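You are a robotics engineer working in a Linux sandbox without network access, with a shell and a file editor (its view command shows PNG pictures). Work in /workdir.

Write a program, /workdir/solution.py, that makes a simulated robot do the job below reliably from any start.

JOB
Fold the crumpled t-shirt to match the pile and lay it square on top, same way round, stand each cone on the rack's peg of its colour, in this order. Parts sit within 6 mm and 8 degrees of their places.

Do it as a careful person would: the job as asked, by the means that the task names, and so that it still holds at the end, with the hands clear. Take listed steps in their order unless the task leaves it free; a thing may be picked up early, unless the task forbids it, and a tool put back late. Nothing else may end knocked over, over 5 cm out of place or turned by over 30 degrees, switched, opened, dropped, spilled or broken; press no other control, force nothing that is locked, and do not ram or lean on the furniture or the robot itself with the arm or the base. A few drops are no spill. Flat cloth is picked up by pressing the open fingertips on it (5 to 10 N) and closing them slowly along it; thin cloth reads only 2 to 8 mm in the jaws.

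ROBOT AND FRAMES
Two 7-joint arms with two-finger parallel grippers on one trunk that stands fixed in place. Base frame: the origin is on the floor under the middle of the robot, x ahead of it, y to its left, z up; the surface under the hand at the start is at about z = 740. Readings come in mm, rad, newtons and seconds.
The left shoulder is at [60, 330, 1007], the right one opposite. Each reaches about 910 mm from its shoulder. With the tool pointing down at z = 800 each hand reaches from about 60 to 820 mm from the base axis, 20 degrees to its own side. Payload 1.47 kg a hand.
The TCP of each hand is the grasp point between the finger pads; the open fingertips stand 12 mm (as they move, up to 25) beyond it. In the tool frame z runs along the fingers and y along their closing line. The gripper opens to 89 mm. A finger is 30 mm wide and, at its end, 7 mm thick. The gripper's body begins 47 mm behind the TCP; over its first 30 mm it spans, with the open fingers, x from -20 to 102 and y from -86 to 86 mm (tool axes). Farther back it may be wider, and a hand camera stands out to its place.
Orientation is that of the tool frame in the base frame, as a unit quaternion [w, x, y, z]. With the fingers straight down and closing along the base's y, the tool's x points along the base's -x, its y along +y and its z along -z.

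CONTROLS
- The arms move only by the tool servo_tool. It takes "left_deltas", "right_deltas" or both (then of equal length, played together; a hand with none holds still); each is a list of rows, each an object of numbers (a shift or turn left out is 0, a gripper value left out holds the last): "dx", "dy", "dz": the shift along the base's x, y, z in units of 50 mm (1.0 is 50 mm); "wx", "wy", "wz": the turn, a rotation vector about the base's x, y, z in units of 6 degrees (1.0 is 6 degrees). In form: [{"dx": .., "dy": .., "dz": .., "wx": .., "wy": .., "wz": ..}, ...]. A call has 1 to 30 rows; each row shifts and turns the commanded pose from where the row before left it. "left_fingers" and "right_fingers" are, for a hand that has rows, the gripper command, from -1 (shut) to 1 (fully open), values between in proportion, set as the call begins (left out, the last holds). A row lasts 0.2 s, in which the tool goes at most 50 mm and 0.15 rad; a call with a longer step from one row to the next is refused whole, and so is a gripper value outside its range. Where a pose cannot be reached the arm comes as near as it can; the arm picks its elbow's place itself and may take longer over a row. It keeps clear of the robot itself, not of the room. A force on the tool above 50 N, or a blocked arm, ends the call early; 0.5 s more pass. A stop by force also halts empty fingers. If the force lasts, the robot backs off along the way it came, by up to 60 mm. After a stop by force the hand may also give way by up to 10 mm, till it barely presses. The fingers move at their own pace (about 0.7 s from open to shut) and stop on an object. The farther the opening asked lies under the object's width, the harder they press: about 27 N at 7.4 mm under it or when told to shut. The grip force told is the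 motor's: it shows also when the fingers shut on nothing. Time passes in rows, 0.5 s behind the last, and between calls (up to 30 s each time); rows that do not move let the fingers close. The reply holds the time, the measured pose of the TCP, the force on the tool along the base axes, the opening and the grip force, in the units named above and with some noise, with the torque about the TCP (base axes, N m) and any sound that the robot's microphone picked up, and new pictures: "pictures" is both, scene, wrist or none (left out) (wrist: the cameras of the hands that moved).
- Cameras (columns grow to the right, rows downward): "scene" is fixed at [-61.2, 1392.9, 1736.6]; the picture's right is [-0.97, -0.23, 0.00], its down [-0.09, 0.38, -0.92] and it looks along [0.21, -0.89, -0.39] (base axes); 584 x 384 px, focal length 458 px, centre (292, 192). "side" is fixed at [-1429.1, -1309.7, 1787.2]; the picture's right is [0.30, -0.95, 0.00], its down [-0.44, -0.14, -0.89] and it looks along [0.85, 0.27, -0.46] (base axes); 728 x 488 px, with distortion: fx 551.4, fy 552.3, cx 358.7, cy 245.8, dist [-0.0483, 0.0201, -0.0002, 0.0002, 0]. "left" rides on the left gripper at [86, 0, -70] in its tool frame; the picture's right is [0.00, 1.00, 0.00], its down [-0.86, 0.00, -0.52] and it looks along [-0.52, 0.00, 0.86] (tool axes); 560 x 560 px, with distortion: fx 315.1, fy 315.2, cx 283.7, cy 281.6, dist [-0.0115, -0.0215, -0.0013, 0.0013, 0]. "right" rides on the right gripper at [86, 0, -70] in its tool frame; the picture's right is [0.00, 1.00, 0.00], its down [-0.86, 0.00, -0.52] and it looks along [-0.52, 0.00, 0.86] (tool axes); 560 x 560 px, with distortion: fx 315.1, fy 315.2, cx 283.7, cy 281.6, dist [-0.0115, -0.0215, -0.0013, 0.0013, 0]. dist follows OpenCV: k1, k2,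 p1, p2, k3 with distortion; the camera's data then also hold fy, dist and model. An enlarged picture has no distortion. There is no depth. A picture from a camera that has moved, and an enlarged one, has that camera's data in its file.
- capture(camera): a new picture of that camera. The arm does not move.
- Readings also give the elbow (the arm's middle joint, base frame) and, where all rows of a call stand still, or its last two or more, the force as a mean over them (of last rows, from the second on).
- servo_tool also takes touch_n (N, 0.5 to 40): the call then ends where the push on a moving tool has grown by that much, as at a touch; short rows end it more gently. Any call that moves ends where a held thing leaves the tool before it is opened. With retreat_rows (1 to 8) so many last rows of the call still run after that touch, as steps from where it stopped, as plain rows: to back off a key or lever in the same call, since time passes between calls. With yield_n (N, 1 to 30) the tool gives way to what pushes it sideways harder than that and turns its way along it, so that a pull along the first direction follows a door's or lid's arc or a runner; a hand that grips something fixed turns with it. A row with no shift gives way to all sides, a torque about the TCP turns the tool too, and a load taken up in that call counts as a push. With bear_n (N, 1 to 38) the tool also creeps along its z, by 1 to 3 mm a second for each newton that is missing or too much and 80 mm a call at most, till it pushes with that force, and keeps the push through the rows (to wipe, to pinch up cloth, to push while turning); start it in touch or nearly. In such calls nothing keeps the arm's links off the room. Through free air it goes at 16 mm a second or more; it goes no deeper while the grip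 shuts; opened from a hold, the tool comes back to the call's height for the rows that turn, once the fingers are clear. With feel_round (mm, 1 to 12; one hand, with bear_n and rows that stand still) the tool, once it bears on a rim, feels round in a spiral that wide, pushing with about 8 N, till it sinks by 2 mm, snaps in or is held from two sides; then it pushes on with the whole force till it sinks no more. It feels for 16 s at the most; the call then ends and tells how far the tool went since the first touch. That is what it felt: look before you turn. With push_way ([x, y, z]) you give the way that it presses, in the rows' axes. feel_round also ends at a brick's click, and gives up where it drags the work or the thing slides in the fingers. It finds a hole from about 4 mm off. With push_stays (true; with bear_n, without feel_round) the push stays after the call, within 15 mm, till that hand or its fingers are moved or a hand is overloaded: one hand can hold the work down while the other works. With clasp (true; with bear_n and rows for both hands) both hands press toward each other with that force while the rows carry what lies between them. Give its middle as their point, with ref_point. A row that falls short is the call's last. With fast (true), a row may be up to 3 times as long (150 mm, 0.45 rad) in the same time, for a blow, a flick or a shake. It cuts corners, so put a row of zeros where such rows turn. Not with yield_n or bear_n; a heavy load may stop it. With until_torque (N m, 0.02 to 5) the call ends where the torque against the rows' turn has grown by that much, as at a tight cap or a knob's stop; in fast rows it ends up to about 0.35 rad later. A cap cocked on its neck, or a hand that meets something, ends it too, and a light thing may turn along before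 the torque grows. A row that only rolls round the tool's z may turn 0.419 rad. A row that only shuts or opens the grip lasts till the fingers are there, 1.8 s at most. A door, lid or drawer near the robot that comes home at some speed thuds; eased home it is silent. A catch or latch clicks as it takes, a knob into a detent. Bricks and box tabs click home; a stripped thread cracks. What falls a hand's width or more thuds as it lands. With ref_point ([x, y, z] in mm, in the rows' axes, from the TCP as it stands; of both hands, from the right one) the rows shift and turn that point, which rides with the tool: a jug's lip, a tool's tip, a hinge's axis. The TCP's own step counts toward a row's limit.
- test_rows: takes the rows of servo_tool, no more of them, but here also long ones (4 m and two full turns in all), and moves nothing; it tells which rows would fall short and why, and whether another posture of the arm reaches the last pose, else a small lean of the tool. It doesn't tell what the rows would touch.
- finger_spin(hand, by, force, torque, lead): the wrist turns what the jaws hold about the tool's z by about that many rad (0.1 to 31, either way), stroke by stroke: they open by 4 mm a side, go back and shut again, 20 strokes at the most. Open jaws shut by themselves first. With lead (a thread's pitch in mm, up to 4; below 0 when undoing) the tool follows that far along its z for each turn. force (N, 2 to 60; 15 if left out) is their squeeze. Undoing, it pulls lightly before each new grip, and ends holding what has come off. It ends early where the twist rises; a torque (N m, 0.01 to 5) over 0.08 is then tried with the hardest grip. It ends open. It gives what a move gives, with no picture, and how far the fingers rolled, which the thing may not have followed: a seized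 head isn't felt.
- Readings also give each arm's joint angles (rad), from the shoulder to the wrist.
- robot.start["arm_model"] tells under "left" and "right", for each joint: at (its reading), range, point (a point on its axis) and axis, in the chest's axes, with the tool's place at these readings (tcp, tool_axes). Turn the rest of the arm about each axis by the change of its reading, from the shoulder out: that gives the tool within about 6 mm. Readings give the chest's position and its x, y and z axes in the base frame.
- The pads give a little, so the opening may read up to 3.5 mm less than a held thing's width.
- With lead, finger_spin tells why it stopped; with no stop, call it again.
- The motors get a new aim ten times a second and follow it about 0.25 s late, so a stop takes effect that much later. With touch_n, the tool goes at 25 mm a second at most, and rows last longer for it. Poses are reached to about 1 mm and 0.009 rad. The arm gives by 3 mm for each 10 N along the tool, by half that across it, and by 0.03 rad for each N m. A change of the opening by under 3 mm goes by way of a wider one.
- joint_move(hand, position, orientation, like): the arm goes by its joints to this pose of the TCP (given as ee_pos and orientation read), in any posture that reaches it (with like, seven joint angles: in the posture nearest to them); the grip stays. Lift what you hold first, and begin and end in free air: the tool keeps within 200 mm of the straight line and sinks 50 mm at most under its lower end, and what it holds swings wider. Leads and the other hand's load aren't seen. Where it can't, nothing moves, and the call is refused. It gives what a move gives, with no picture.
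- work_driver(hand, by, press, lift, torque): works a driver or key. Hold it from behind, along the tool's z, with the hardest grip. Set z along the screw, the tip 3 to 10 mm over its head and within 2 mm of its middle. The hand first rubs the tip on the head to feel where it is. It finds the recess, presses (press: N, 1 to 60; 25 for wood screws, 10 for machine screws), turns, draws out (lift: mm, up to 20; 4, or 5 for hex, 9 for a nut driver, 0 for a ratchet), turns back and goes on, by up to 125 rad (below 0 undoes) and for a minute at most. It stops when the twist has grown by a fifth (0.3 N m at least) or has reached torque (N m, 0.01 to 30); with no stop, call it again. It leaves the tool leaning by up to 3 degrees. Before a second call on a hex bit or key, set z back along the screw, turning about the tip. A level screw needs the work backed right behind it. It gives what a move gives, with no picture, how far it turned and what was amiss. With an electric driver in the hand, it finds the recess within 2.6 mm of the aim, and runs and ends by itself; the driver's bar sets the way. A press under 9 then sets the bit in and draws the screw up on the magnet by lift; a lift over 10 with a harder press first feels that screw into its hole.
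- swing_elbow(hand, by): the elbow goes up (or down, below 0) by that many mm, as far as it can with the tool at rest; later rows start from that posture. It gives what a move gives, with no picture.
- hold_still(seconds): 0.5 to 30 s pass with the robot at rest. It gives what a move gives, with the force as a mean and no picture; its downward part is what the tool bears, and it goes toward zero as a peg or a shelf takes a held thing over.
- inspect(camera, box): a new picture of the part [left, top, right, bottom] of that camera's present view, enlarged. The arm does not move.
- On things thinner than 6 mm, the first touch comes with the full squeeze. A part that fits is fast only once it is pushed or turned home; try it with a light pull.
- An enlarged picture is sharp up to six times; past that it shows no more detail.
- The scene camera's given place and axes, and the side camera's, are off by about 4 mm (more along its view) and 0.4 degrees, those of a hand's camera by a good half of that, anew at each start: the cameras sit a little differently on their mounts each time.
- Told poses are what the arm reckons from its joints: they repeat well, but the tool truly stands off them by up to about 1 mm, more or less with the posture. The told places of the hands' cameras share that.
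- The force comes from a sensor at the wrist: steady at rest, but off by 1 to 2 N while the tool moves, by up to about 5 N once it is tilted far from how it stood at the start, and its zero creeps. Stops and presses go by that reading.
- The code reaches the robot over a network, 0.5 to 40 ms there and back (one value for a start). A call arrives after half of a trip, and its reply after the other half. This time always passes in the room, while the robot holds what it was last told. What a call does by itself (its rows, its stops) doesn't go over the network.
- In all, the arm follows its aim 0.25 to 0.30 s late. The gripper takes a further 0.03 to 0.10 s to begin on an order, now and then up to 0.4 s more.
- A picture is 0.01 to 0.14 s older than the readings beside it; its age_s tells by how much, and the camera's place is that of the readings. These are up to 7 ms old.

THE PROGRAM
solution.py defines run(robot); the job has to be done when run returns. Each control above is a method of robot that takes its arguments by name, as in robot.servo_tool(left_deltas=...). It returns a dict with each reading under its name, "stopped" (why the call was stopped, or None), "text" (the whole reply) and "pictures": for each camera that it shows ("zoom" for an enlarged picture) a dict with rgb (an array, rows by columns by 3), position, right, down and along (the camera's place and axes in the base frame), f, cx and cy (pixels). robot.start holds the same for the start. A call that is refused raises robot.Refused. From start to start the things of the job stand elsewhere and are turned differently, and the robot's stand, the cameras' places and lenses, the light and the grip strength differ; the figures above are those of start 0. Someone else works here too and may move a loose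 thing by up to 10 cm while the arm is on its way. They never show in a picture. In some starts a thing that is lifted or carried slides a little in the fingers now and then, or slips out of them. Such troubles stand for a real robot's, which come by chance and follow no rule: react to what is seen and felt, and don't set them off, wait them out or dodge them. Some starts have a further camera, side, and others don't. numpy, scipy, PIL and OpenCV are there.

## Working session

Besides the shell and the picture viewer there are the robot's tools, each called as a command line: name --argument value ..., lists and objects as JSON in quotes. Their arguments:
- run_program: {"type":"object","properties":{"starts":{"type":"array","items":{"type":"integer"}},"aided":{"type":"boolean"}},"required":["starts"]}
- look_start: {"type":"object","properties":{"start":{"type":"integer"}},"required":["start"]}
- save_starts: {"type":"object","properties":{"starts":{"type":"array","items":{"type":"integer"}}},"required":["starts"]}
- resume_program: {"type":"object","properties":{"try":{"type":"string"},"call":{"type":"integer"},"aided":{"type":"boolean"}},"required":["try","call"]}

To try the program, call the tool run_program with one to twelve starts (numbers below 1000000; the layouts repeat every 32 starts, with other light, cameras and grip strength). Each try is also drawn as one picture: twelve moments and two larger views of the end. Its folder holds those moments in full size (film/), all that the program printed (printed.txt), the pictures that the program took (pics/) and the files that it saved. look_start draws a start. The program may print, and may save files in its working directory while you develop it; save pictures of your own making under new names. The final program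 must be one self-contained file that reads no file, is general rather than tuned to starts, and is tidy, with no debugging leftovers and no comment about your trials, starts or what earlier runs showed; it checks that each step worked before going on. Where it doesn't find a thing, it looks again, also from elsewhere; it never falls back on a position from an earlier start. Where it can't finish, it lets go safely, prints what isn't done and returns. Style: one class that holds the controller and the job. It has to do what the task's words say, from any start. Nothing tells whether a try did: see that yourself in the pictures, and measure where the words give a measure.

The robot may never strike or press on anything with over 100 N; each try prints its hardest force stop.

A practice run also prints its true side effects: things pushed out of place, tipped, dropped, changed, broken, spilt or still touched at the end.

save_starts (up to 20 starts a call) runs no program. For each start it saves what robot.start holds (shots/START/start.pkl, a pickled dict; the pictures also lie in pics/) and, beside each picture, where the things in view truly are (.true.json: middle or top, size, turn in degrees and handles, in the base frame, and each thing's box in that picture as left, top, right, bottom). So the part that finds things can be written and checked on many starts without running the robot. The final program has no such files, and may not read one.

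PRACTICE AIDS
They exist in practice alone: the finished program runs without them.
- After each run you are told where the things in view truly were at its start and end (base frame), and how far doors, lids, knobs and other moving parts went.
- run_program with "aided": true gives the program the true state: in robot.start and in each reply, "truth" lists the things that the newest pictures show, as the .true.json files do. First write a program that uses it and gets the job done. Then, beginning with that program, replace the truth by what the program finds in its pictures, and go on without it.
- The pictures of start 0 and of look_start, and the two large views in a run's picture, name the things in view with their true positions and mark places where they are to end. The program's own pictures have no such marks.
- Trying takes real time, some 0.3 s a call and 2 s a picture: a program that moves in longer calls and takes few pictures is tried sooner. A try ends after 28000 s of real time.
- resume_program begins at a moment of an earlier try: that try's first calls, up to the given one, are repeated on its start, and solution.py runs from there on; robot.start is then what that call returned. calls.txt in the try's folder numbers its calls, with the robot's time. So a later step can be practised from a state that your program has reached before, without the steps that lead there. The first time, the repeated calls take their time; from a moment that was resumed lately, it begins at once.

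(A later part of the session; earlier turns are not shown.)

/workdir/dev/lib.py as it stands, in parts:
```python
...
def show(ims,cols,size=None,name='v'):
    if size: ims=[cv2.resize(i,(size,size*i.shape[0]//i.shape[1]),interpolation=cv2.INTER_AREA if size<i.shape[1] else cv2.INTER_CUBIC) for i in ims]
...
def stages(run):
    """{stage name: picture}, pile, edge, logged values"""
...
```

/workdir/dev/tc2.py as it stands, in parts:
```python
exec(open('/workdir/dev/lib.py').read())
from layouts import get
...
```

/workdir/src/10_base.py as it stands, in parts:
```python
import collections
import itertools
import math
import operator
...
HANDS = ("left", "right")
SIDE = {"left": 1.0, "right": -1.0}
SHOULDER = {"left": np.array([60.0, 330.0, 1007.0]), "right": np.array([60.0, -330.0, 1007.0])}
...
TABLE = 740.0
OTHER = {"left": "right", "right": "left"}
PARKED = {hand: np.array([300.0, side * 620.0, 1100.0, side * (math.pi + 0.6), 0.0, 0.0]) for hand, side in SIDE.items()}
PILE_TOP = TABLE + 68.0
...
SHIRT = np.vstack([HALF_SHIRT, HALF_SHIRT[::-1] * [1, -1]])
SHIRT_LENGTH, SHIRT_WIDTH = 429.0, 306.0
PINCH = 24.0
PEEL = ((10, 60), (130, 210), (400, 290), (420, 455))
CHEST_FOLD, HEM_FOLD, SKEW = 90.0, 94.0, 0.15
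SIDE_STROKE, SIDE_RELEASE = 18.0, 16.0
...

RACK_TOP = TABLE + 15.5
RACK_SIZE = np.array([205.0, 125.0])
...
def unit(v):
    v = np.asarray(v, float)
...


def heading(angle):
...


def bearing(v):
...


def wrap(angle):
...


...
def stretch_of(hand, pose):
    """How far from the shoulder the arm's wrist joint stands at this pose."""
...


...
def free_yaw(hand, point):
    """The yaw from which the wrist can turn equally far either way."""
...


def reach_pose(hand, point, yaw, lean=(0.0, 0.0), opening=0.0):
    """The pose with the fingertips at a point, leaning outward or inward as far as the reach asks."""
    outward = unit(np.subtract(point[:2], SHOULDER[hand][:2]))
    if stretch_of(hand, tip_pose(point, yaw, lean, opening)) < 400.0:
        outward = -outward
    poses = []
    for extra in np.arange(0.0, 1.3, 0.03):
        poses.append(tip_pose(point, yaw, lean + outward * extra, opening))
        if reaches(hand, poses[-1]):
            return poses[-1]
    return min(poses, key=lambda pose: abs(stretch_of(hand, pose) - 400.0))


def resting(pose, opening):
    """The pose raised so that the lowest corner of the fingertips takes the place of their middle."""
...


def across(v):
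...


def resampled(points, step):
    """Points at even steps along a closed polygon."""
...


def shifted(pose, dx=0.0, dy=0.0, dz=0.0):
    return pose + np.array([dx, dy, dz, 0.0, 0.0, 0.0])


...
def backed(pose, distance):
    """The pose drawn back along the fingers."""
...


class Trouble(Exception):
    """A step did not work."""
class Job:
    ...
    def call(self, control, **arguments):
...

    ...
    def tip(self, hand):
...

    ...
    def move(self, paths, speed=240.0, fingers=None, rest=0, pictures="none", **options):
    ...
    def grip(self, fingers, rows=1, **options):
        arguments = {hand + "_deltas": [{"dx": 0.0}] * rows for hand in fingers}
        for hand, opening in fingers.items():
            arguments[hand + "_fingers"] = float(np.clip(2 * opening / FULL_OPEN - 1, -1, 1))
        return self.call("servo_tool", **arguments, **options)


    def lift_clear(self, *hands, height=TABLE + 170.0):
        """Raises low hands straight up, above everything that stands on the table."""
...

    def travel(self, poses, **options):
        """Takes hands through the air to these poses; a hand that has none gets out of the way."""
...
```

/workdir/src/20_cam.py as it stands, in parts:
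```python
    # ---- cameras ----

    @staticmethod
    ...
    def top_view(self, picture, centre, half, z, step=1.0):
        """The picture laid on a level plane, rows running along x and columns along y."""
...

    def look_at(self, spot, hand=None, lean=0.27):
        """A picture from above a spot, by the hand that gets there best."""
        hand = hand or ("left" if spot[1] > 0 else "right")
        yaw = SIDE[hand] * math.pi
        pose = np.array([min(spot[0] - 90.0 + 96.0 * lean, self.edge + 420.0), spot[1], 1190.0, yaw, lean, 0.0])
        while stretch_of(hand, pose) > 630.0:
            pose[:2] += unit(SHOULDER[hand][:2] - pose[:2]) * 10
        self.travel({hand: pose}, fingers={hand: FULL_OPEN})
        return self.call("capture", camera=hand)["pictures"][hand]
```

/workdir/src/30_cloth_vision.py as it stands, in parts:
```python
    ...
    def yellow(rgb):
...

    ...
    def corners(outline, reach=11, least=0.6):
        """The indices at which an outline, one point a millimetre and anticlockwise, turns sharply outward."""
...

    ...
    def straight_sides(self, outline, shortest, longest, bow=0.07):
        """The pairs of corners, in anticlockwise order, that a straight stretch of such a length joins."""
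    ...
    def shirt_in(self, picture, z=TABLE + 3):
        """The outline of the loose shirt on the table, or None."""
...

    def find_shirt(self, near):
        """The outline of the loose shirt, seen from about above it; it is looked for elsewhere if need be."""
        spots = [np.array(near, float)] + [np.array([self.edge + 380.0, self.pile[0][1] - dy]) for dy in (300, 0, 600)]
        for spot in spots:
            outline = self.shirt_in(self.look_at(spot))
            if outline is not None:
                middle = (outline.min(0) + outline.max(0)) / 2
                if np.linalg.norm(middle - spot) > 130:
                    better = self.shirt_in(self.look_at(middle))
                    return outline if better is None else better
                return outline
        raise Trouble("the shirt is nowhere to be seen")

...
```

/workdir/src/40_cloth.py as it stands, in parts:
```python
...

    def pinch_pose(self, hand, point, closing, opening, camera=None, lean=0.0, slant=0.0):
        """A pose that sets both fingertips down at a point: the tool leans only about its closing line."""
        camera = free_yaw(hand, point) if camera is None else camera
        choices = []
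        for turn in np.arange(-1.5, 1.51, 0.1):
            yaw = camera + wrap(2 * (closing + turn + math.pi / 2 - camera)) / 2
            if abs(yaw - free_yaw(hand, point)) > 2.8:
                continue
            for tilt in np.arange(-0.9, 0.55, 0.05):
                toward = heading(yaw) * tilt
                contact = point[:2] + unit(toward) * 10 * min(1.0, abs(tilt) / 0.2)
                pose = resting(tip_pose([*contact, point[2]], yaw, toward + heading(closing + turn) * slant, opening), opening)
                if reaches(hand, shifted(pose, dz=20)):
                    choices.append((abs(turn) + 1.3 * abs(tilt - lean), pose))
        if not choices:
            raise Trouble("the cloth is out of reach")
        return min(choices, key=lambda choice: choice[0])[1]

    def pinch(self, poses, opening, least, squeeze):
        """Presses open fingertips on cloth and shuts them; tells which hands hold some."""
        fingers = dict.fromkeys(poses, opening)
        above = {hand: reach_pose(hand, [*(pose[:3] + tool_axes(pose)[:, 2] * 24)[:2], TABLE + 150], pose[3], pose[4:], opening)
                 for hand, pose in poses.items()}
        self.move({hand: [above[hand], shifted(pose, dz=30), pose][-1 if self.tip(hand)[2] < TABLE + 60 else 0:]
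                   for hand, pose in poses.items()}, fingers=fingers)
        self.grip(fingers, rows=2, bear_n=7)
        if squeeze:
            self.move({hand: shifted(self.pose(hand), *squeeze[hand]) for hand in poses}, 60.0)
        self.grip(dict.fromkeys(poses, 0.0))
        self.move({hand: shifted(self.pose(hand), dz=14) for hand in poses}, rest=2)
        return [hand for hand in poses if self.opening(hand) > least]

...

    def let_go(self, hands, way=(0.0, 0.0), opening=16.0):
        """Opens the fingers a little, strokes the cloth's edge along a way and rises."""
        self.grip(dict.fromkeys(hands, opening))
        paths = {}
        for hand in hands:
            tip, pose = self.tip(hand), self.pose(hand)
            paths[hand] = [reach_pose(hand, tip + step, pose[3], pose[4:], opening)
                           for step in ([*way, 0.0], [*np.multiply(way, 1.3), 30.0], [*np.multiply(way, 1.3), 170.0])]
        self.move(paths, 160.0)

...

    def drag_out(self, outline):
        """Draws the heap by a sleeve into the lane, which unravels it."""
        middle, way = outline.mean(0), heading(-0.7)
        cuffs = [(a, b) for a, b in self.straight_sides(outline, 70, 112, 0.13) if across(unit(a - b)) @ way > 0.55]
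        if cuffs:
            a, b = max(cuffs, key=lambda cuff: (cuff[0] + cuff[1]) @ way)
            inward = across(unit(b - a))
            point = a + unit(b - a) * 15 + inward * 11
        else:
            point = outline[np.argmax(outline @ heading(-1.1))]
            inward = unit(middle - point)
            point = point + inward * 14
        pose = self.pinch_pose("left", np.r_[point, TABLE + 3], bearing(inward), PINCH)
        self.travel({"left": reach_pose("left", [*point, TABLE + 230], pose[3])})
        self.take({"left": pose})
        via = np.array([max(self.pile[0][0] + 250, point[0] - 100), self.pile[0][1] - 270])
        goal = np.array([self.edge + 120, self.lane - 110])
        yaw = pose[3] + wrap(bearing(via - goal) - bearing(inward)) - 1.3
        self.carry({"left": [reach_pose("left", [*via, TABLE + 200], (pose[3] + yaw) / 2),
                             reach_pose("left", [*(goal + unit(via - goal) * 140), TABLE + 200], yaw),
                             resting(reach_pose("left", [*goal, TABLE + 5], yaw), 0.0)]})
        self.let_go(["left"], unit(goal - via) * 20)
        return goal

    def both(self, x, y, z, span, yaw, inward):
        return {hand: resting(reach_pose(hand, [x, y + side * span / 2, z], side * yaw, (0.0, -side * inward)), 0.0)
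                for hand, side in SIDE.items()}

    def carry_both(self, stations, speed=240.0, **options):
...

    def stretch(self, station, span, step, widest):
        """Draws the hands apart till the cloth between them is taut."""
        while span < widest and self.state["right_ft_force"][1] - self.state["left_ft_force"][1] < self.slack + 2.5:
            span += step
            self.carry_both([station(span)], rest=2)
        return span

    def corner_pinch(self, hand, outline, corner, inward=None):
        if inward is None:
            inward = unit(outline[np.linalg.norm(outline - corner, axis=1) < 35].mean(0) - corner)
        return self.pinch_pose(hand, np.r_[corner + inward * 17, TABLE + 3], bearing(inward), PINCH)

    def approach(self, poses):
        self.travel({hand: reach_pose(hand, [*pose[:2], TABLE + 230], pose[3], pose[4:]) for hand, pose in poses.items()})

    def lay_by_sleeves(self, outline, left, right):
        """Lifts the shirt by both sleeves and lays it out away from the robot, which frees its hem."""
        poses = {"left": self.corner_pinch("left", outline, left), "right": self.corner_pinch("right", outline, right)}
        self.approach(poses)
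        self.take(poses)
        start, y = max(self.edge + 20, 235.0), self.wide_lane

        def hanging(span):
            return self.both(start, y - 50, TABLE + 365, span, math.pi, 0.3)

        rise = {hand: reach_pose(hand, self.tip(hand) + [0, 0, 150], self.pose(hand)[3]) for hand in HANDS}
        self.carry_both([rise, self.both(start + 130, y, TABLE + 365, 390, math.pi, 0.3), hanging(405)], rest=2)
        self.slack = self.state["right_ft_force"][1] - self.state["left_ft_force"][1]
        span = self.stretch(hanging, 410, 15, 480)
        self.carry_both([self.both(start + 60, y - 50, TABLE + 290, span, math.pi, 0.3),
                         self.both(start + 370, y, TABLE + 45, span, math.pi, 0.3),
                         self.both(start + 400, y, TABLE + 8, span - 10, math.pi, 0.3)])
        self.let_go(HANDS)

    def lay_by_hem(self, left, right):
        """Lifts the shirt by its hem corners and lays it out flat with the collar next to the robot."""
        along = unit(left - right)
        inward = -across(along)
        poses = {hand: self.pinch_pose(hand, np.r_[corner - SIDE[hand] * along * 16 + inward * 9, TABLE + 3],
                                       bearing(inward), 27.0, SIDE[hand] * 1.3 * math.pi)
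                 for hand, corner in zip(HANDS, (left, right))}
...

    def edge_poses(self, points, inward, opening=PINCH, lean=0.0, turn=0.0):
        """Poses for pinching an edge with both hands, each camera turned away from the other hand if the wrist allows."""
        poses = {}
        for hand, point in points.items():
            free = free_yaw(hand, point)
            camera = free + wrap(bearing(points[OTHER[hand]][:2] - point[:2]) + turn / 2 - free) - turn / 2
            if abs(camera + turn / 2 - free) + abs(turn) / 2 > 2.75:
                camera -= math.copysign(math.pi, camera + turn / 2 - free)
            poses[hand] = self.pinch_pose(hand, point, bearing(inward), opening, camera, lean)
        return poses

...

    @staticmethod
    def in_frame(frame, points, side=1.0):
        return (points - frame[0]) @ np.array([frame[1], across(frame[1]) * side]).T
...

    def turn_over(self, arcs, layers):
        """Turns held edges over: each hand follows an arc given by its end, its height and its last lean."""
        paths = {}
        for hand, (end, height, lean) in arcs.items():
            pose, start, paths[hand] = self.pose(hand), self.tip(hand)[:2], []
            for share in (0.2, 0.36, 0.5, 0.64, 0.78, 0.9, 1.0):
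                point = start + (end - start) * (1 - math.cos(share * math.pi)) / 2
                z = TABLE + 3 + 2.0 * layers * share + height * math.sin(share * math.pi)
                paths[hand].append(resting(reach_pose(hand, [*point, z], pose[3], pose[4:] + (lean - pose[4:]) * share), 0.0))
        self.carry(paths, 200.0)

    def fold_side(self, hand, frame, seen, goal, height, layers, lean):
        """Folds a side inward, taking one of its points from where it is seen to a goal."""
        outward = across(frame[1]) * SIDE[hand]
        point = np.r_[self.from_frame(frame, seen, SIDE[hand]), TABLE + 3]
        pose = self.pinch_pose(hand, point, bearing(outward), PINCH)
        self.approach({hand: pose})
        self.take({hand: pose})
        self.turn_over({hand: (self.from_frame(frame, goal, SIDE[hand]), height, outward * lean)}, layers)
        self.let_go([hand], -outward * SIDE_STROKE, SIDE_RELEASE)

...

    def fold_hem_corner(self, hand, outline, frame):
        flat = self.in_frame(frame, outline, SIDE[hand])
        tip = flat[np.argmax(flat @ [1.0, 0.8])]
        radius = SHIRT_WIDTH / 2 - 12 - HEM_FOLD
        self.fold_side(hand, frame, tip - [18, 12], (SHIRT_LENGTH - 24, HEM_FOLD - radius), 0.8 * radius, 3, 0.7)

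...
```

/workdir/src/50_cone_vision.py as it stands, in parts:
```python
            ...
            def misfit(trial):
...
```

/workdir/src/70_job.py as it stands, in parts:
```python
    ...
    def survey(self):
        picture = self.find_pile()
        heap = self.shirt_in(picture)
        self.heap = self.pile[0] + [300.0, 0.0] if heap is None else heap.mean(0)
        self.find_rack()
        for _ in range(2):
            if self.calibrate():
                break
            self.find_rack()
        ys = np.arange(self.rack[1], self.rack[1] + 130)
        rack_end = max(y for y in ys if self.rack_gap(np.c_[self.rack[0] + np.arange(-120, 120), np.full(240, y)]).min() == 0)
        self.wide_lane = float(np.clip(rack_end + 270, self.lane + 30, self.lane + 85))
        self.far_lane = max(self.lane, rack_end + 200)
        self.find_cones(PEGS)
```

View /workdir/dev/v.jpg

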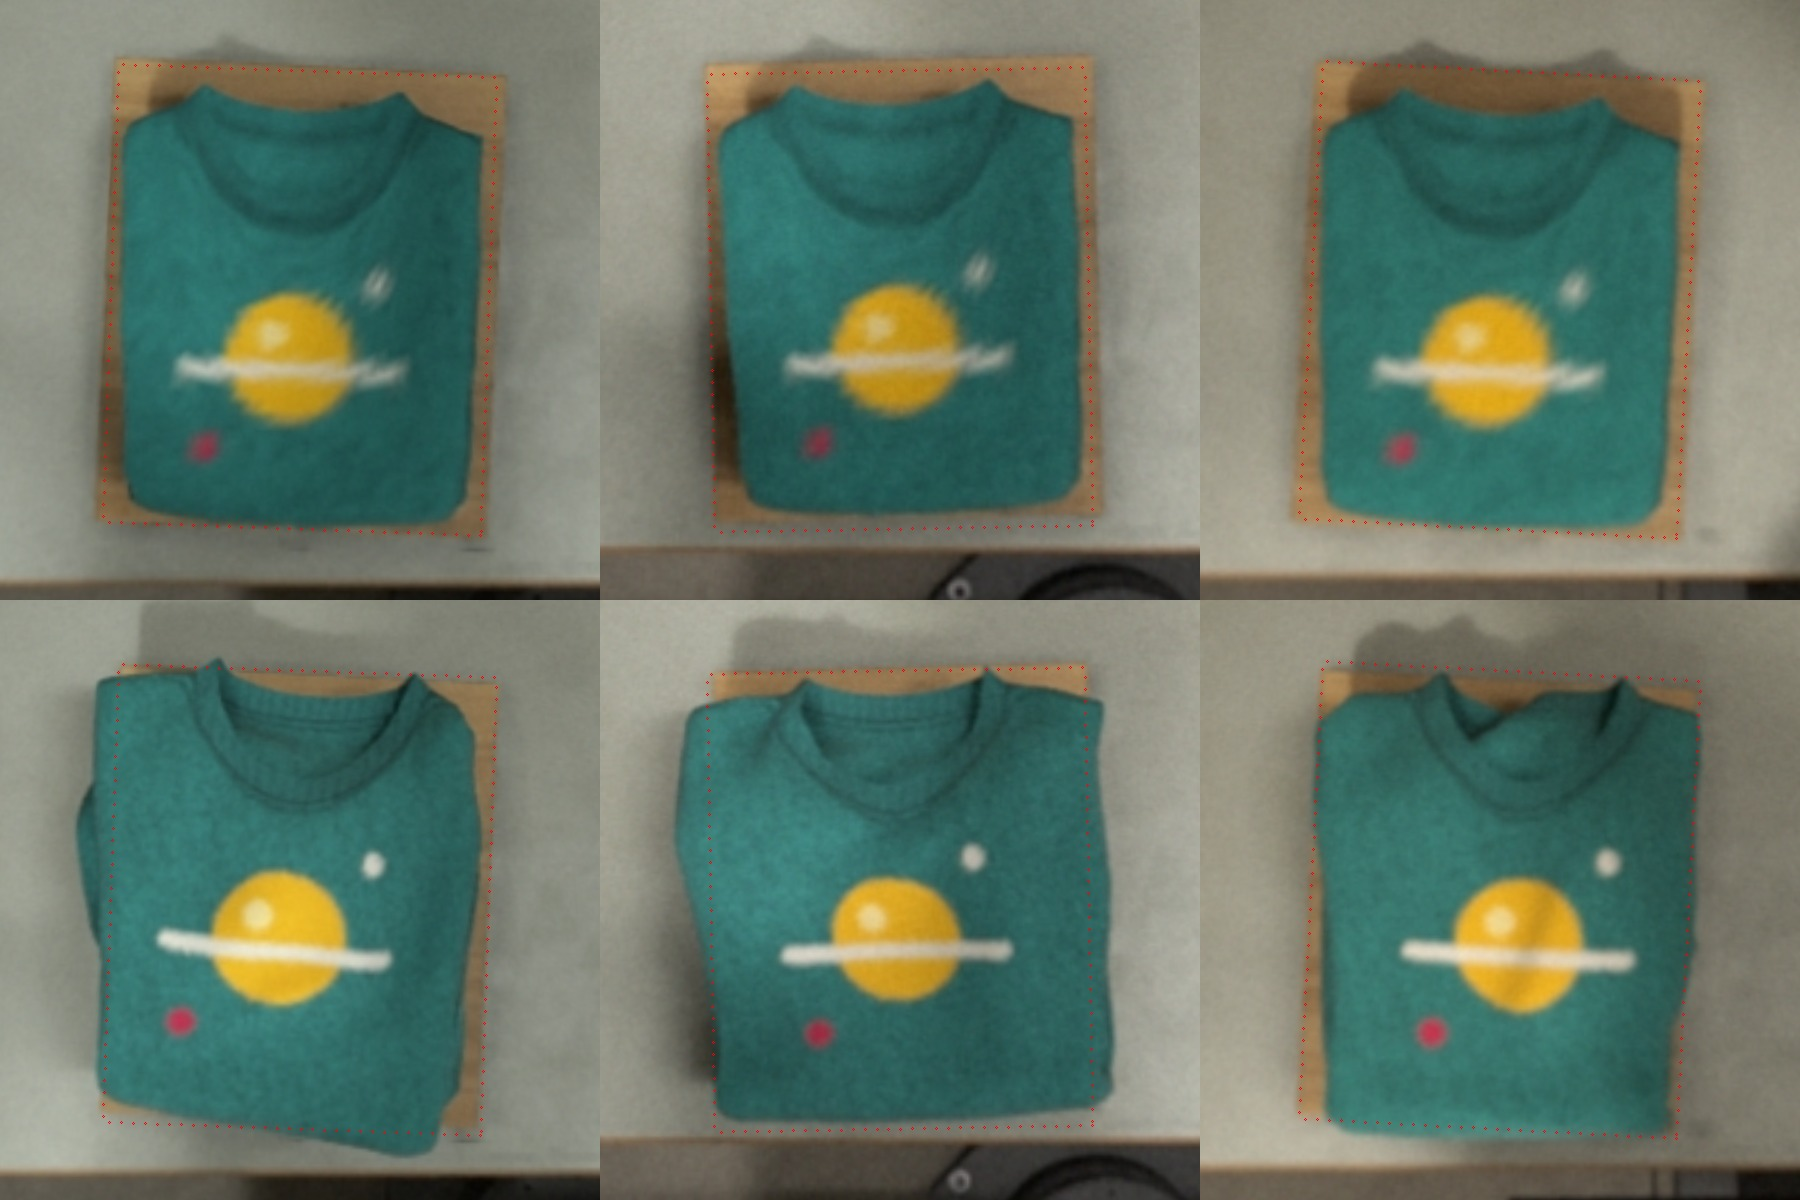

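```bash
cd /workdir
cp -r src /tmp/src_022 && python3 - <<'EOF'
import re
def sub(path, old, new):
    s=open(path).read(); assert s.count(old)==1, (path, old, s.count(old)); open(path,'w').write(s.replace(old,new))
def cut(path, start, end, new):
    s=open(path).read(); a=s.index(start); b=s.index(end,a) if end else len(s); open(path,'w').write(s[:a]+new+s[b:])
B='src/10_base.py'
sub(B,'import collections\n','import collections\nimport contextlib\n')
cut(B,'CHEST_FOLD, HEM_FOLD, SKEW','RACK_TOP','''CHEST_FOLD, HEM_FOLD, CROSS_FOLD, SKEW = 87.0, 98.0, 217.0, 0.05
SIDE_STROKE, SIDE_RELEASE = 9.0, 32.0
SHOULDER_HOLD, SHOULDER_DEPTH, SHOULDER_PINCH = 66.0, 19.0, 30.0
PACK_INSET = 22.0
PATIENCE = 900.0

''')
sub(B,'''SHIRT_LENGTH, SHIRT_WIDTH = 429.0, 306.0
''','''SHIRT_LENGTH, SHIRT_WIDTH = 429.0, 306.0
''')
sub(B,'''        return self.call("servo_tool", **arguments, **options)

''','''        return self.call("servo_tool", **arguments, **options)
''')
sub('src/20_cam.py','    # ---- cameras ----','\n    # ---- cameras ----')
sub('src/20_cam.py','''        return self.call("capture", camera=hand)["pictures"][hand]''','''        self.picture = self.call("capture", camera=hand)["pictures"][hand]
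        return self.picture''')
V='src/30_cloth_vision.py'
cut(V,'    def find_shirt(',None,'''    def find_shirt(self, near=None, z=TABLE + 3):
        """The outline of the loose shirt, seen from about above it; it is looked for elsewhere if need be."""
        spots = [[self.edge + 280.0, self.lane] if near is None else near]
        spots += [[self.edge + 380.0, self.pile[0][1] - aside] for aside in (300, 0, 600)]
        for spot in np.array(spots):
            outline = self.shirt_in(self.look_at(spot), z)
            if outline is not None and np.linalg.norm(centre_of(outline) - spot) > 130:
                outline = self.shirt_in(self.look_at(centre_of(outline)), z)
            if outline is not None:
                self.shirt = centre_of(outline)
                return outline
        raise Trouble("the shirt is nowhere to be seen")

    def print_on(self, outline, z):
        """The middle of the shirt's print, if the last picture shows most of it inside an outline."""
        origin = centre_of(outline).round() - 280
        inside = cv2.fillPoly(np.zeros((560, 560), np.uint8), [(outline - origin)[:, ::-1].astype(np.int32)], 1) > 0
        spots = np.argwhere(inside & self.yellow(self.top_view(self.picture, origin + 280, 280, z)))
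        return spots.mean(0) + origin if len(spots) > 900 else None

    @staticmethod
    def fit_shirt(outline, frame, reach):
        """Lays the flat body's pattern, down to a reach from the collar, on an outline: its frame and its misfit."""
        pattern = resampled(SHIRT, 4.0)
        pattern = pattern[(pattern[:, 0] <= reach) & (abs(pattern[:, 1]) < 158) & (abs(pattern[:, 0] - 190) > 25)]
        tree = spatial.cKDTree(outline)

        def gaps(guess):
            way = heading(guess[2] / 200)
            return tree.query(guess[:2] + pattern @ np.array([way, across(way)]))[0]

        guess = np.array([*frame[0], bearing(frame[1]) * 200])
        for scale in (20.0, 4.0):
            guess = optimize.minimize(lambda g: np.log1p((gaps(g) / scale) ** 2).sum(), guess, method="Nelder-Mead",
                                      options={"initial_simplex": guess + np.vstack([np.zeros(3), np.eye(3) * scale]),
                                               "xatol": 0.3, "fatol": 0.3}).x
        return (guess[:2], heading(guess[2] / 200)), gaps(guess).max()

    def hem_in(self, outline):
        """The left and the right corner of the hem, if it lies open, else None."""
        for a, b in sorted(self.straight_sides(outline, 275, 325), key=lambda side: side[0][0] + side[1][0]):
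            frame = (a + b) / 2, across(unit(b - a))
            square = abs(abs(self.edges_at(outline, frame, [50.0, 100.0])) - SHIRT_WIDTH / 2).max() < 25
            if abs(a[1] - b[1]) > 120 and self.in_frame(frame, outline)[:, 0].max() > 200 and (a[1] > b[1] or square):
                return (a, b) if a[1] > b[1] else (b, a)
        return None

    def ends_of(self, outline):
        """The left and the right one of two corners that lie far apart, or None."""
        pairs = [(a, b) for a, b in itertools.permutations(outline[self.corners(outline)], 2)
                 if a[1] > b[1] and np.linalg.norm(a - b) > 260]
        return max(pairs, key=lambda pair: np.linalg.norm(pair[0] - pair[1]) + 0.15 * (pair[0][0] + pair[1][0] + pair[0][1] - pair[1][1]),
                   default=None)

    @staticmethod
    def in_frame(frame, points, side=1.0):
        """Points measured from a frame's origin: along its way, and across it toward a side."""
        return (points - frame[0]) @ np.array([frame[1], across(frame[1]) * side]).T

    @staticmethod
    def from_frame(frame, point, side=1.0):
        return frame[0] + frame[1] * point[0] + across(frame[1]) * side * point[1]

    def edges_at(self, outline, frame, places):
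        """Where an outline's right and left edges are at these places along a frame."""
        flat = self.in_frame(frame, outline)
        cuts = [flat[abs(flat[:, 0] - place) < 4][:, 1] for place in places]
        return np.array([(cut.min(), cut.max()) if len(cut) else (0.0, 0.0) for cut in cuts])

    def strip_frame(self, outline):
        """The frame of the shirt with its sides folded in, from the collar down its middle."""
        frame, places = (centre_of(outline), heading(0.0)), np.arange(60.0, 361.0, 30.0)
        for _ in range(2):
            frame = self.from_frame(frame, (np.percentile(self.in_frame(frame, outline)[:, 0], 1), 0.0)), frame[1]
            slope, offset = np.polyfit(places, self.edges_at(outline, frame, places).mean(1), 1)
            frame = self.from_frame(frame, (0.0, offset)), heading(bearing(frame[1]) + slope)
        return frame

    def pack_frame(self, outline):
        """The middle of the folded shirt, taken between its sides and between its collar and its fold, and its way."""
        frame = centre_of(outline), heading(0.0)
        for _ in range(3):
            ends = np.percentile(self.in_frame(frame, outline)[:, 0], [2, 93])
            places = np.linspace(ends[0] + 25, ends[1] - 45, 8)
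            middles = self.edges_at(outline, frame, places).mean(1)
            frame = self.from_frame(frame, (ends.mean(), middles.mean())), heading(bearing(frame[1]) + np.polyfit(places, middles, 1)[0])
        return frame
''')
sub(B,'def shifted(','''def centre_of(points):
    return (points.min(0) + points.max(0)) / 2


def shifted(''')
C='src/40_cloth.py'
cut(C,'    def pinch(self','    def let_go','''    def pinch(self, poses, opening, least):
        """Presses open fingertips on cloth and shuts them; tells which hands hold some."""
        fingers = dict.fromkeys(poses, opening)
        paths = {}
        for hand, pose in poses.items():
            above = reach_pose(hand, [*backed(pose, -24)[:2], TABLE + 150], pose[3], pose[4:], opening)
            paths[hand] = [pose] if self.pose(hand)[2] < pose[2] + 55 else [above, shifted(pose, dz=30), pose]
        self.move(paths, fingers=fingers)
        self.grip(fingers, rows=2, bear_n=7)
        self.grip(dict.fromkeys(poses, 0.0))
        self.move({hand: shifted(self.pose(hand), dz=14) for hand in poses}, rest=2)
        return [hand for hand in poses if self.opening(hand) > least]

    def holds_cloth(self, hand):
        return self.opening(hand) > 0.7

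    def take(self, poses, opening=PINCH, least=1.3):
        """Pinches cloth with each of these hands, trying again with wider fingers where one missed."""
        self.travel({hand: reach_pose(hand, [*pose[:2], TABLE + 230], pose[3], pose[4:]) for hand, pose in poses.items()})
        missed = dict(poses)
        for wider in (0.0, 6.0, 12.0):
            held = self.pinch(missed, opening + wider, least if wider < 12 else 1.3)
            missed = {hand: pose for hand, pose in missed.items() if hand not in held}
            if not missed:
                return
            self.grip(dict.fromkeys(missed, opening + wider + 6))
        self.let_go(poses)
        raise Trouble("the cloth was not caught")

    def carry(self, paths, speed=240.0, **options):
        """Moves held cloth and checks that it is still held."""
        reply = self.move(paths, speed, **options)
        if reply["stopped"] or not all(self.holds_cloth(hand) for hand in paths):
            self.lay_anyhow(paths)
            raise Trouble("the cloth got away")

    def lay_anyhow(self, hands):
        """Lets go with all hands but one that still holds the shirt, and draws it out in the lane with that one."""
        holding = [hand for hand in hands if self.holds_cloth(hand)][-1:]
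        for hand in hands:
            if hand not in holding:
                self.grip({hand: 40.0}, rows=2)
                self.lift_clear(hand)
                self.move({hand: PARKED[hand]})
        for hand in holding:
            via, goal = np.array([[self.edge + 390, self.lane - SIDE[hand] * 40], [self.edge + 110, self.lane + SIDE[hand] * 110]])
            self.move({hand: self.drawing(hand, via, goal, 330.0, SIDE[hand] * math.pi)})
            self.let_go([hand], unit(goal - via) * 20)

''')
cut(C,'    def drag_out(','    def both(','''    def drawing(self, hand, via, goal, height, yaw):
        """The poses that draw held cloth by way of one point to a goal and set it down there."""
        return [reach_pose(hand, [*via, TABLE + height], (self.pose(hand)[3] + yaw) / 2),
                reach_pose(hand, [*(goal + unit(via - goal) * 140), TABLE + 200], yaw),
                resting(reach_pose(hand, [*goal, TABLE + 5], yaw), 0.0)]

    def drag_out(self, outline, angle, height):
        """Draws the shirt through the lane by a sleeve or a corner that points this way, which unravels it."""
        way = heading(angle)
        cuffs = [(a, b) for a, b in self.straight_sides(outline, 70, 112, 0.13) if across(unit(a - b)) @ way > 0.55]
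        if cuffs:
            a, b = max(cuffs, key=lambda cuff: (cuff[0] + cuff[1]) @ way)
            inward = across(unit(b - a))
            point = a + unit(b - a) * 15 + inward * 11
        else:
            point = outline[np.argmax(outline @ heading(angle - 0.4))]
            inward = unit(outline.mean(0) - point)
            point = point + inward * 14
        pose = self.pinch_pose("left", np.r_[point, TABLE + 3], bearing(inward), PINCH)
        self.take({"left": pose})
        via = np.array([max(self.pile[0][0] + 250, point[0] - 100), self.pile[0][1] - 270])
        goal = np.array([self.edge + 120, self.lane - 110])
        free = free_yaw("left", goal)
        yaw = np.clip(pose[3] + wrap(bearing(via - goal) - bearing(inward)) - 1.3, free - 2.8, free + 2.8)
        self.carry({"left": self.drawing("left", via, goal, height, yaw)})
        self.let_go(["left"], unit(goal - via) * 20)

''')
cut(C,'    def stretch(self','    def edge_poses','''    def stretch(self, station, span, step, widest):
        """Draws the hands apart till the cloth between them is taut."""
        def pull():
            return self.state["right_ft_force"][1] - self.state["left_ft_force"][1]

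        slack = pull()
        while span < widest and pull() < slack + 2.5:
            span += step
            self.carry_both([station(span)], rest=2)
        return span

    def lay_by_ends(self, outline, left, right):
        """Lifts the shirt by two far corners, such as its sleeves, and lays it out away from the robot."""
        poses = {}
        for hand, corner in zip(HANDS, (left, right)):
            inward = unit(outline[np.linalg.norm(outline - corner, axis=1) < 35].mean(0) - corner)
            poses[hand] = self.pinch_pose(hand, np.r_[corner + inward * 17, TABLE + 3], bearing(inward), PINCH)
        self.take(poses)
        start, y = max(self.edge + 20, 235.0), self.wide_lane
        span = min(405.0, np.linalg.norm(left - right) - 25)

        def hanging(span):
            return self.both(start, y - 50, TABLE + 365, span, math.pi, 0.3)

        rise = {hand: reach_pose(hand, self.tip(hand) + [0, 0, 150], self.pose(hand)[3]) for hand in HANDS}
        self.carry_both([rise, self.both(start + 130, y, TABLE + 365, span - 15, math.pi, 0.3), hanging(span)], rest=2)
        span = self.stretch(hanging, span + 5, 15, 480)
        self.carry_both([self.both(start + 60, y - 50, TABLE + 290, span, math.pi, 0.3),
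                         self.both(start + 370, y, TABLE + 45, span, math.pi, 0.3),
                         self.both(start + 400, y, TABLE + 8, span - 10, math.pi, 0.3)])
        self.let_go(HANDS)

    def lay_by_hem(self, outline, left, right):
        """Lifts the shirt by its hem corners and lays it out flat with the collar next to the robot."""
        along = unit(left - right)
        inward = across(along) * np.sign((outline.mean(0) - left) @ across(along))
        self.take({hand: self.pinch_pose(hand, np.r_[corner - SIDE[hand] * along * 16 + inward * 9, TABLE + 3],
                                         bearing(inward), 27.0, SIDE[hand] * 1.3 * math.pi)
                   for hand, corner in zip(HANDS, (left, right))}, 27.0, 2.2)
        span = np.linalg.norm(left - right) - 32
        near, start, yaw = max(self.edge - 80, 200.0), max(self.edge - 50, 200.0), 1.5 * math.pi
        end = max(self.edge + 435, start + 470)

        def hanging(span):
            return self.both(start, self.lane, TABLE + 455, span, yaw, 0.1)

        rising = [self.both(near + x, self.lane, TABLE + z, span - 10, yaw, 0.1) for x, z in PEEL[0 if inward[0] > 0 else 2:]]
        self.carry_both(rising + [hanging(span - 12)], rest=2)
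        span = self.stretch(hanging, span - 6, 8, 290)
        self.carry_both([self.both(start + 110, self.lane, TABLE + 385, span, yaw, 0.1),
                         self.both(end - 45, self.far_lane, TABLE + 50, span, yaw, 0.1),
                         self.both(end - 15, self.far_lane, TABLE + 12, span, yaw, 0.1),
                         self.both(end, self.far_lane, TABLE + 5, span, yaw, 0.1)])
        self.let_go(HANDS, (22.0, 0.0))

''')
cut(C,'    def edge_poses','        """Poses for pinching an edge','    def edge_poses(self, points, inward, opening):\n')
cut(C,'            free = free_yaw(hand, point)\n            camera = free + wrap','        return poses','''            free = free_yaw(hand, point)
            turn = wrap(bearing(points[OTHER[hand]][:2] - point[:2]) - free)
            camera = free + turn - math.copysign(math.pi, turn) * (abs(turn) > 2.75)
            poses[hand] = self.pinch_pose(hand, point, bearing(inward), opening, camera, 0.25)
''')
cut(C,'    @staticmethod\n    def in_frame','    def turn_over','')
sub(C,'''        pose = self.pinch_pose(hand, point, bearing(outward), PINCH)
        self.approach({hand: pose})
        self.take({hand: pose})
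''','''        self.take({hand: self.pinch_pose(hand, point, bearing(outward), PINCH)})
''')
cut(C,'    def fold_hem_corner',None,'''    def hem_corner(self, outline, frame, side):
        """The point, in the shirt's frame, that sticks out most on one side of the hem."""
        flat = self.in_frame(frame, outline, side)
        return flat[np.argmax(flat @ [0.55, 1.0])]

    def fold_hem_corner(self, hand, frame, corner):
        radius = SHIRT_WIDTH / 2 - 12 - HEM_FOLD
        goal = min(SHIRT_LENGTH - 24, corner[0] + 45), HEM_FOLD - radius
        self.fold_side(hand, frame, corner - [8 + 0.2 * max(0.0, corner[0] - 375), 13], goal, 0.8 * radius, 3, 0.7)

    def pat_sleeves(self, frame):
        """Presses the folded-in sleeves flat."""
        hand = "left" if frame[0][1] > 0 else "right"
        for opening, places in ((52.0, (72.0, 106.0, 140.0)), (16.0, (150.0, 118.0, 86.0))):
            poses = [self.pinch_pose(hand, np.r_[self.from_frame(frame, (place, 0.0)), TABLE + 14], bearing(across(frame[1])), opening)
                     for place in places]
            if self.pose(hand)[2] > TABLE + 130:
                self.travel({hand: shifted(poses[0], dz=170)}, fingers={hand: opening})
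            self.move({hand: [shifted(pose, dz=dz) for pose in poses for dz in (48, 48, 0, 0, 48)]}, fingers={hand: opening})

    def fold_across(self, outline, frame):
        """Folds the collar end of the strip over its hem end."""
        flat = self.in_frame(frame, outline)
        edges = abs(self.edges_at(outline, frame, [50.0])[0, ::-1])
        aside = {hand: side * min(SHOULDER_HOLD, edge - 15.0) for (hand, side), edge in zip(SIDE.items(), edges)}
        held = {hand: flat[abs(flat[:, 1] - aside[hand]) < 6][:, 0].min() + SHOULDER_DEPTH for hand in HANDS}
        points = {hand: np.r_[self.from_frame(frame, (held[hand], aside[hand])), TABLE + 6] for hand in HANDS}
        self.take(self.edge_poses(points, -frame[1], SHOULDER_PINCH), SHOULDER_PINCH)
        self.turn_over({hand: (self.from_frame(frame, (2 * CROSS_FOLD - held[hand], aside[hand])), 0.6 * (CROSS_FOLD - held[hand]),
                               -across(frame[1]) * side * 0.25) for hand, side in SIDE.items()}, 9)
        self.let_go(HANDS, frame[1] * 10, 30.0)
        self.shirt = self.from_frame(frame, (1.5 * CROSS_FOLD, 0.0))

    def lay_on_pile(self, shape, frame, floor):
        """Lifts the folded shirt, of this shape in its frame, by the corners of its fold and lays it on the pile."""
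        fold = np.percentile(shape[:, 0], 2)
        cut = shape[abs(shape[:, 0] - fold - 30) < 4][:, 1]
        aside = {"left": cut.max() - PACK_INSET, "right": cut.min() + PACK_INSET}
        held = {hand: np.array([shape[abs(shape[:, 1] - aside[hand]) < 6][:, 0].min() + 14.0, aside[hand]]) for hand in HANDS}
        poses = self.edge_poses({hand: np.r_[self.from_frame(frame, held[hand]), floor + 6] for hand in HANDS}, frame[1], 44.0)
        self.take(poses, 44.0, 2.2)
        drop = -fold - held["left"][0]

        def at(place, ahead, z, lean=0.0):
            turn = wrap(bearing(place[1]) - bearing(frame[1]))
            station = {hand: resting(reach_pose(hand, [*self.from_frame(place, held[hand] + [ahead, -side * 4.0]), z], poses[hand][3] + turn,
                                                place[1] * lean - side * across(place[1]) * 0.25), 0.0) for hand, side in SIDE.items()}
            back = unit(SHOULDER["right"][:2] - station["right"][:2]) * max(0.0, stretch_of("right", station["right"]) - 641.0)
            return {hand: shifted(pose, *back) for hand, pose in station.items()}

        high = PILE_TOP + drop + 25
        self.carry_both([at(frame, drop * 0.2, floor + drop * 0.6), at(frame, drop * 0.5, high), at(self.pile, drop + 10, high)], 160.0, rest=2)
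        self.carry_both([at(self.pile, drop * 0.8, PILE_TOP + drop * 0.85), at(self.pile, drop * 0.45, PILE_TOP + drop * 0.6),
                         at(self.pile, 15, PILE_TOP + 50, 0.4), at(self.pile, 4, PILE_TOP + 12, 0.4)], 110.0, rest=1)
        self.let_go(HANDS, -self.pile[1] * 14, 24.0)
''')
sub(C,'camera=None, lean=0.0, slant=0.0):','camera=None, lean=0.0):')
sub(C,'toward + heading(closing + turn) * slant, opening)','toward, opening)')
sub('src/70_job.py','self.heap = self.pile[0]','self.shirt = self.pile[0]')
EOF
cat > /tmp/t.py <<'EOF'
exec(open('/workdir/dev/lib.py').read())
np.set_printoptions(precision=0,suppress=True,linewidth=200)
ims=[]
for s in (69,72,73,75,78,86,92,81,94,76,88,77):
    j,P,I=stages(f'/workdir/runs/022_start{s}')
    o=j.shirt_in(P['b_drag']); goal=np.array([j.edge+120,j.lane-110]); c=o[j.corners(o)]
    r=min(c,key=lambda q:np.linalg.norm(q-goal)); l=max(c,key=lambda q:np.linalg.norm(q-r)+0.15*q[0]); e=j.ends_of(o)
    out=[s,'drag d %.0f diff %.0f %.0f'%(np.linalg.norm(e[0]-e[1]),np.linalg.norm(e[0]-l),np.linalg.norm(e[1]-r)),j.hem_in(o) is not None]
    for n in ('c_lay1','c_lay1b','c_lay1bb','d_lay2'):
        if n in P:
            o=j.shirt_in(P[n]); h=j.hem_in(o); e=j.ends_of(o)
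            out+=[n,np.array(h)-[j.edge,j.lane] if h else ('ENDS',np.array(e)-[j.edge,j.lane])]
    f,m=j.fit_shirt(o,(np.array([o[:,0].max()-429,centre_of(o)[1]]),heading(0)),429); out+=['fit',f[0]-I['frame'][:2],round(m)]
    print(*[str(x).replace('\n','') for x in out])
    for n in ('e_half','f_sides'):
        o=j.shirt_in(P[n]); f=j.strip_frame(o); cf,m=j.fit_shirt(o,f,15)
        fl=j.in_frame(f,o); e=j.edges_at(o,f,[50,100,150,200])
        print('    ',n,'collar',j.in_frame(f,cf[0]),'%.0f deg m%.0f'%(math.degrees(bearing(cf[1])-bearing(f[1])),m),e[:,1],e[:,0],'corners',j.hem_corner(o,f,1),j.hem_corner(o,f,-1),'max',fl[fl[:,0]>240,1].max().round(),fl[fl[:,0]>240,1].min().round(),'len %.0f'%fl[:,0].max())
    o=j.shirt_in(P['g_pack'],754); f=j.pack_frame(o); pk=I['pack']; print('     pack diff',f[0]-pk[1:3],'%.1f'%math.degrees(bearing(f[1])-bearing(pk[3:5])))
EOF
python3 /tmp/t.py
```

```text
69 drag d 464 diff 0 42 False c_lay1 [[ 135.  130.] [ 181. -179.]] d_lay2 [[ 439.  160.] [ 455. -156.]] fit [0. 0.] 10
     e_half collar [ 2. -4.] 1 deg m5 [82. 81. 81. 81.] [-81. -81. -79. -77.] corners [384. 140.] [404. 131.] max 145.0 -132.0 len 425
     f_sides collar [ 3. -1.] 0 deg m5 [83. 82. 81. 82.] [-80. -82. -81. -82.] corners [411. 101.] [433.  63.] max 101.0 -82.0 len 437
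     pack diff [ 0. -0.] 0.0
72 drag d 446 diff 0 31 False c_lay1 [[ 138.  121.] [ 205. -171.]] d_lay2 [[ 461.  153.] [ 468. -150.]] fit [-0.  1.] 13
     e_half collar [ 4. -8.] 3 deg m4 [92. 86. 77. 71.] [-86. -84. -77. -70.] corners [355. 146.] [369. 132.] max 147.0 -137.0 len 418
     f_sides collar [ 4. -2.] 0 deg m6 [91. 89. 83. 80.] [-81. -85. -84. -86.] corners [402. 109.] [436.  60.] max 109.0 -85.0 len 439
     pack diff [-0.  0.] 0.2
73 drag d 445 diff 0 61 False c_lay1 [[ 139.  154.] [ 189. -149.]] d_lay2 [[ 502.  161.] [ 499. -156.]] fit [0. 1.] 23
     e_half collar [ 1. -9.] 2 deg m4 [103. 103. 100. 105.] [-102. -103.  -97. -101.] corners [432. 116.] [440. 115.] max 117.0 -118.0 len 444
     f_sides collar [ 2. -0.] -2 deg m3 [109. 106. 100.  99.] [-101. -100. -102. -105.] corners [435.  67.] [445.  84.] max 99.0 -104.0 len 446
     pack diff [-0. -0.] 0.1
75 drag d 452 diff 0 40 False c_lay1 [[ 148.  124.] [ 210. -173.]] d_lay2 [[ 487.  153.] [ 484. -161.]] fit [-0.  1.] 7
     e_half collar [ 4. -7.] 3 deg m4 [92. 89. 83. 80.] [-94. -86. -77. -75.] corners [365. 148.] [384. 141.] max 149.0 -142.0 len 425
     f_sides collar [ 4. -1.] -3 deg m3 [90. 87. 81. 78.] [-85. -85. -83. -81.] corners [436.  61.] [430.  58.] max 77.0 -80.0 len 438
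     pack diff [-0.  0.] -0.0
78 drag d 448 diff 0 40 False c_lay1 [[ 128.  151.] [ 162. -154.]] d_lay2 [[ 450.  164.] [ 457. -152.]] fit [ 0. -1.] 11
     e_half collar [3. 4.] -1 deg m5 [89. 86. 82. 78.] [-81. -85. -83. -84.] corners [382. 143.] [392. 139.] max 144.0 -141.0 len 430
     f_sides collar [4. 4.] -2 deg m5 [87. 86. 84. 82.] [-81. -85. -85. -85.] corners [406.  98.] [435.  78.] max 99.0 -84.0 len 437
     pack diff [ 0. -0.] -0.1
86 drag d 441 diff 0 0 False c_lay1 ('ENDS', array([[ 447.,  292.],       [ 377., -187.]])) c_lay1b [[ 127.  194.] [ 164. -109.]] d_lay2 [[ 473.  157.] [ 473. -157.]] fit [-0.  2.] 13
     e_half collar [6. 8.] 5 deg m4 [105.  97.  93.  89.] [-99. -97. -92. -87.] corners [374. 140.] [402. 137.] max 140.0 -138.0 len 437
     f_sides collar [ 3. 10.] 3 deg m4 [103.  95.  93.  90.] [-97. -96. -94. -91.] corners [430.  87.] [441.  63.] max 99.0 -89.0 len 442
     pack diff [ 0. -0.] 0.0
92 drag d 448 diff 0 42 False c_lay1 [[ 121.  120.] [ 188. -179.]] d_lay2 [[ 470.  163.] [ 462. -155.]] fit [0. 1.] 19
     e_half collar [ 2. -1.] -1 deg m4 [100.  99.  86.  97.] [-97. -98. -96. -95.] corners [442. 130.] [413. 143.] max 130.0 -143.0 len 444
     f_sides collar [3. 2.] -2 deg m4 [100. 100.  86.  95.] [-95. -98. -96. -96.] corners [440.  79.] [441.  82.] max 99.0 -95.0 len 442
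     pack diff [-0. -0.] -0.0
81 drag d 452 diff 0 47 False c_lay1 [[ 122.  130.] [ 171. -169.]] d_lay2 [[ 455.  156.] [ 464. -148.]] fit [0. 2.] 10
     e_half collar [3. 3.] 1 deg m5 [102.  96.  88.  83.] [-83. -91. -90. -86.] corners [366. 147.] [407. 127.] max 148.0 -127.0 len 425
     f_sides collar [2. 4.] -0 deg m4 [100.  97.  92.  88.] [-85. -94. -94. -95.] corners [410. 109.] [436.  49.] max 109.0 -92.0 len 437
     pack diff [-0. -1.] 2.1
94 drag d 464 diff 0 0 False c_lay1 ('ENDS', array([[ 427.,  306.],       [ 458., -169.]])) c_lay1b ('ENDS', array([[ 434.,  301.],       [ 444., -181.]])) c_lay1bb [[143. 231.] [151. -77.]] d_lay2 [[ 487.  170.] [ 485. -149.]] fit [0. 0.] 11
     e_half collar [ 3. -2.] 0 deg m4 [86. 87. 81. 81.] [-86. -84. -82. -78.] corners [369. 145.] [392. 131.] max 145.0 -131.0 len 420
     f_sides collar [3. 1.] -1 deg m4 [87. 88. 83. 82.] [-83. -83. -85. -86.] corners [403. 101.] [430.  53.] max 101.0 -86.0 len 432
     pack diff [-0.  0.] 0.0
76 drag d 451 diff 0 0 False c_lay1 ('ENDS', array([[ 420.,  257.],       [ 417., -195.]])) c_lay1b [[ 117.  163.] [ 133. -141.]] d_lay2 [[ 453.  156.] [ 456. -159.]] fit [ 0. -1.] 10
     e_half collar [  1. -16.] 2 deg m3 [95. 92. 84. 77.] [-92. -91. -83. -77.] corners [360. 143.] [375. 143.] max 145.0 -145.0 len 412
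     f_sides collar [ 4. -3.] -4 deg m3 [99. 94. 85. 75.] [-84. -88. -87. -86.] corners [396. 101.] [396.  74.] max 102.0 -84.0 len 433
     pack diff [-1. -0.] 0.1
88 drag d 446 diff 0 0 False c_lay1 [[ 133.  120.] [ 179. -179.]] d_lay2 [[ 462.  164.] [ 465. -145.]] fit [-0.  1.] 8
     e_half collar [2. 4.] 0 deg m4 [104. 100.  90.  83.] [-93. -94. -92. -92.] corners [386. 139.] [416. 114.] max 141.0 -115.0 len 423
     f_sides collar [3. 2.] 1 deg m4 [99. 97. 90. 89.] [-93. -96. -94. -92.] corners [423.  78.] [422.  53.] max 88.0 -90.0 len 425
     pack diff [ 0. -0.] 0.0
77 drag d 471 diff 0 40 False c_lay1 [[ 139.   98.] [ 208. -194.]] d_lay2 [[ 472.  154.] [ 457. -160.]] fit [-0. -1.] 17
     e_half collar [ 2. -8.] 1 deg m4 [114. 106.  96.  81.] [-109.  -99.  -89.  -95.] corners [388. 142.] [429. 114.] max 142.0 -114.0 len 436
     f_sides collar [ 2. -8.] 1 deg m4 [114. 106.  96.  81.] [-109.  -98.  -90.  -96.] corners [403. 111.] [442.  66.] max 111.0 -96.0 len 443
     pack diff [ 0. -1.] 2.2
```

```bash
cd /workdir && cat > /tmp/t.py <<'EOF'
exec(open('/workdir/dev/lib.py').read())
ims=[]
for s in (69,72,73,75,78,92,81,77,88,86,94,76):
    j,P,I=stages(f'/workdir/runs/022_start{s}')
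    o=j.shirt_in(P['b_drag']); goal=np.array([j.edge+120,j.lane-110]); c=o[j.corners(o)]
    r=min(c,key=lambda q:np.linalg.norm(q-goal)); e=j.ends_of(o); m=(goal+[50,30]).round()
    top=np.clip(j.top_view(P['b_drag'],m,100,745,0.5)*1.5,0,255).astype(np.uint8).copy()
    for p,col,rad in ((goal,(255,255,0),3),(r,(255,0,0),5),(e[1],(0,0,255),8)): cv2.circle(top,tuple(((p-m+100)*2)[::-1].astype(int).tolist()),rad,col,2)
    top=top[::-1,::-1].copy(); cv2.putText(top,str(s),(5,20),0,0.7,(255,255,0),2); ims.append(top)
show(ims,4)
EOF
python3 /tmp/t.py
```

```text
(no output)
```

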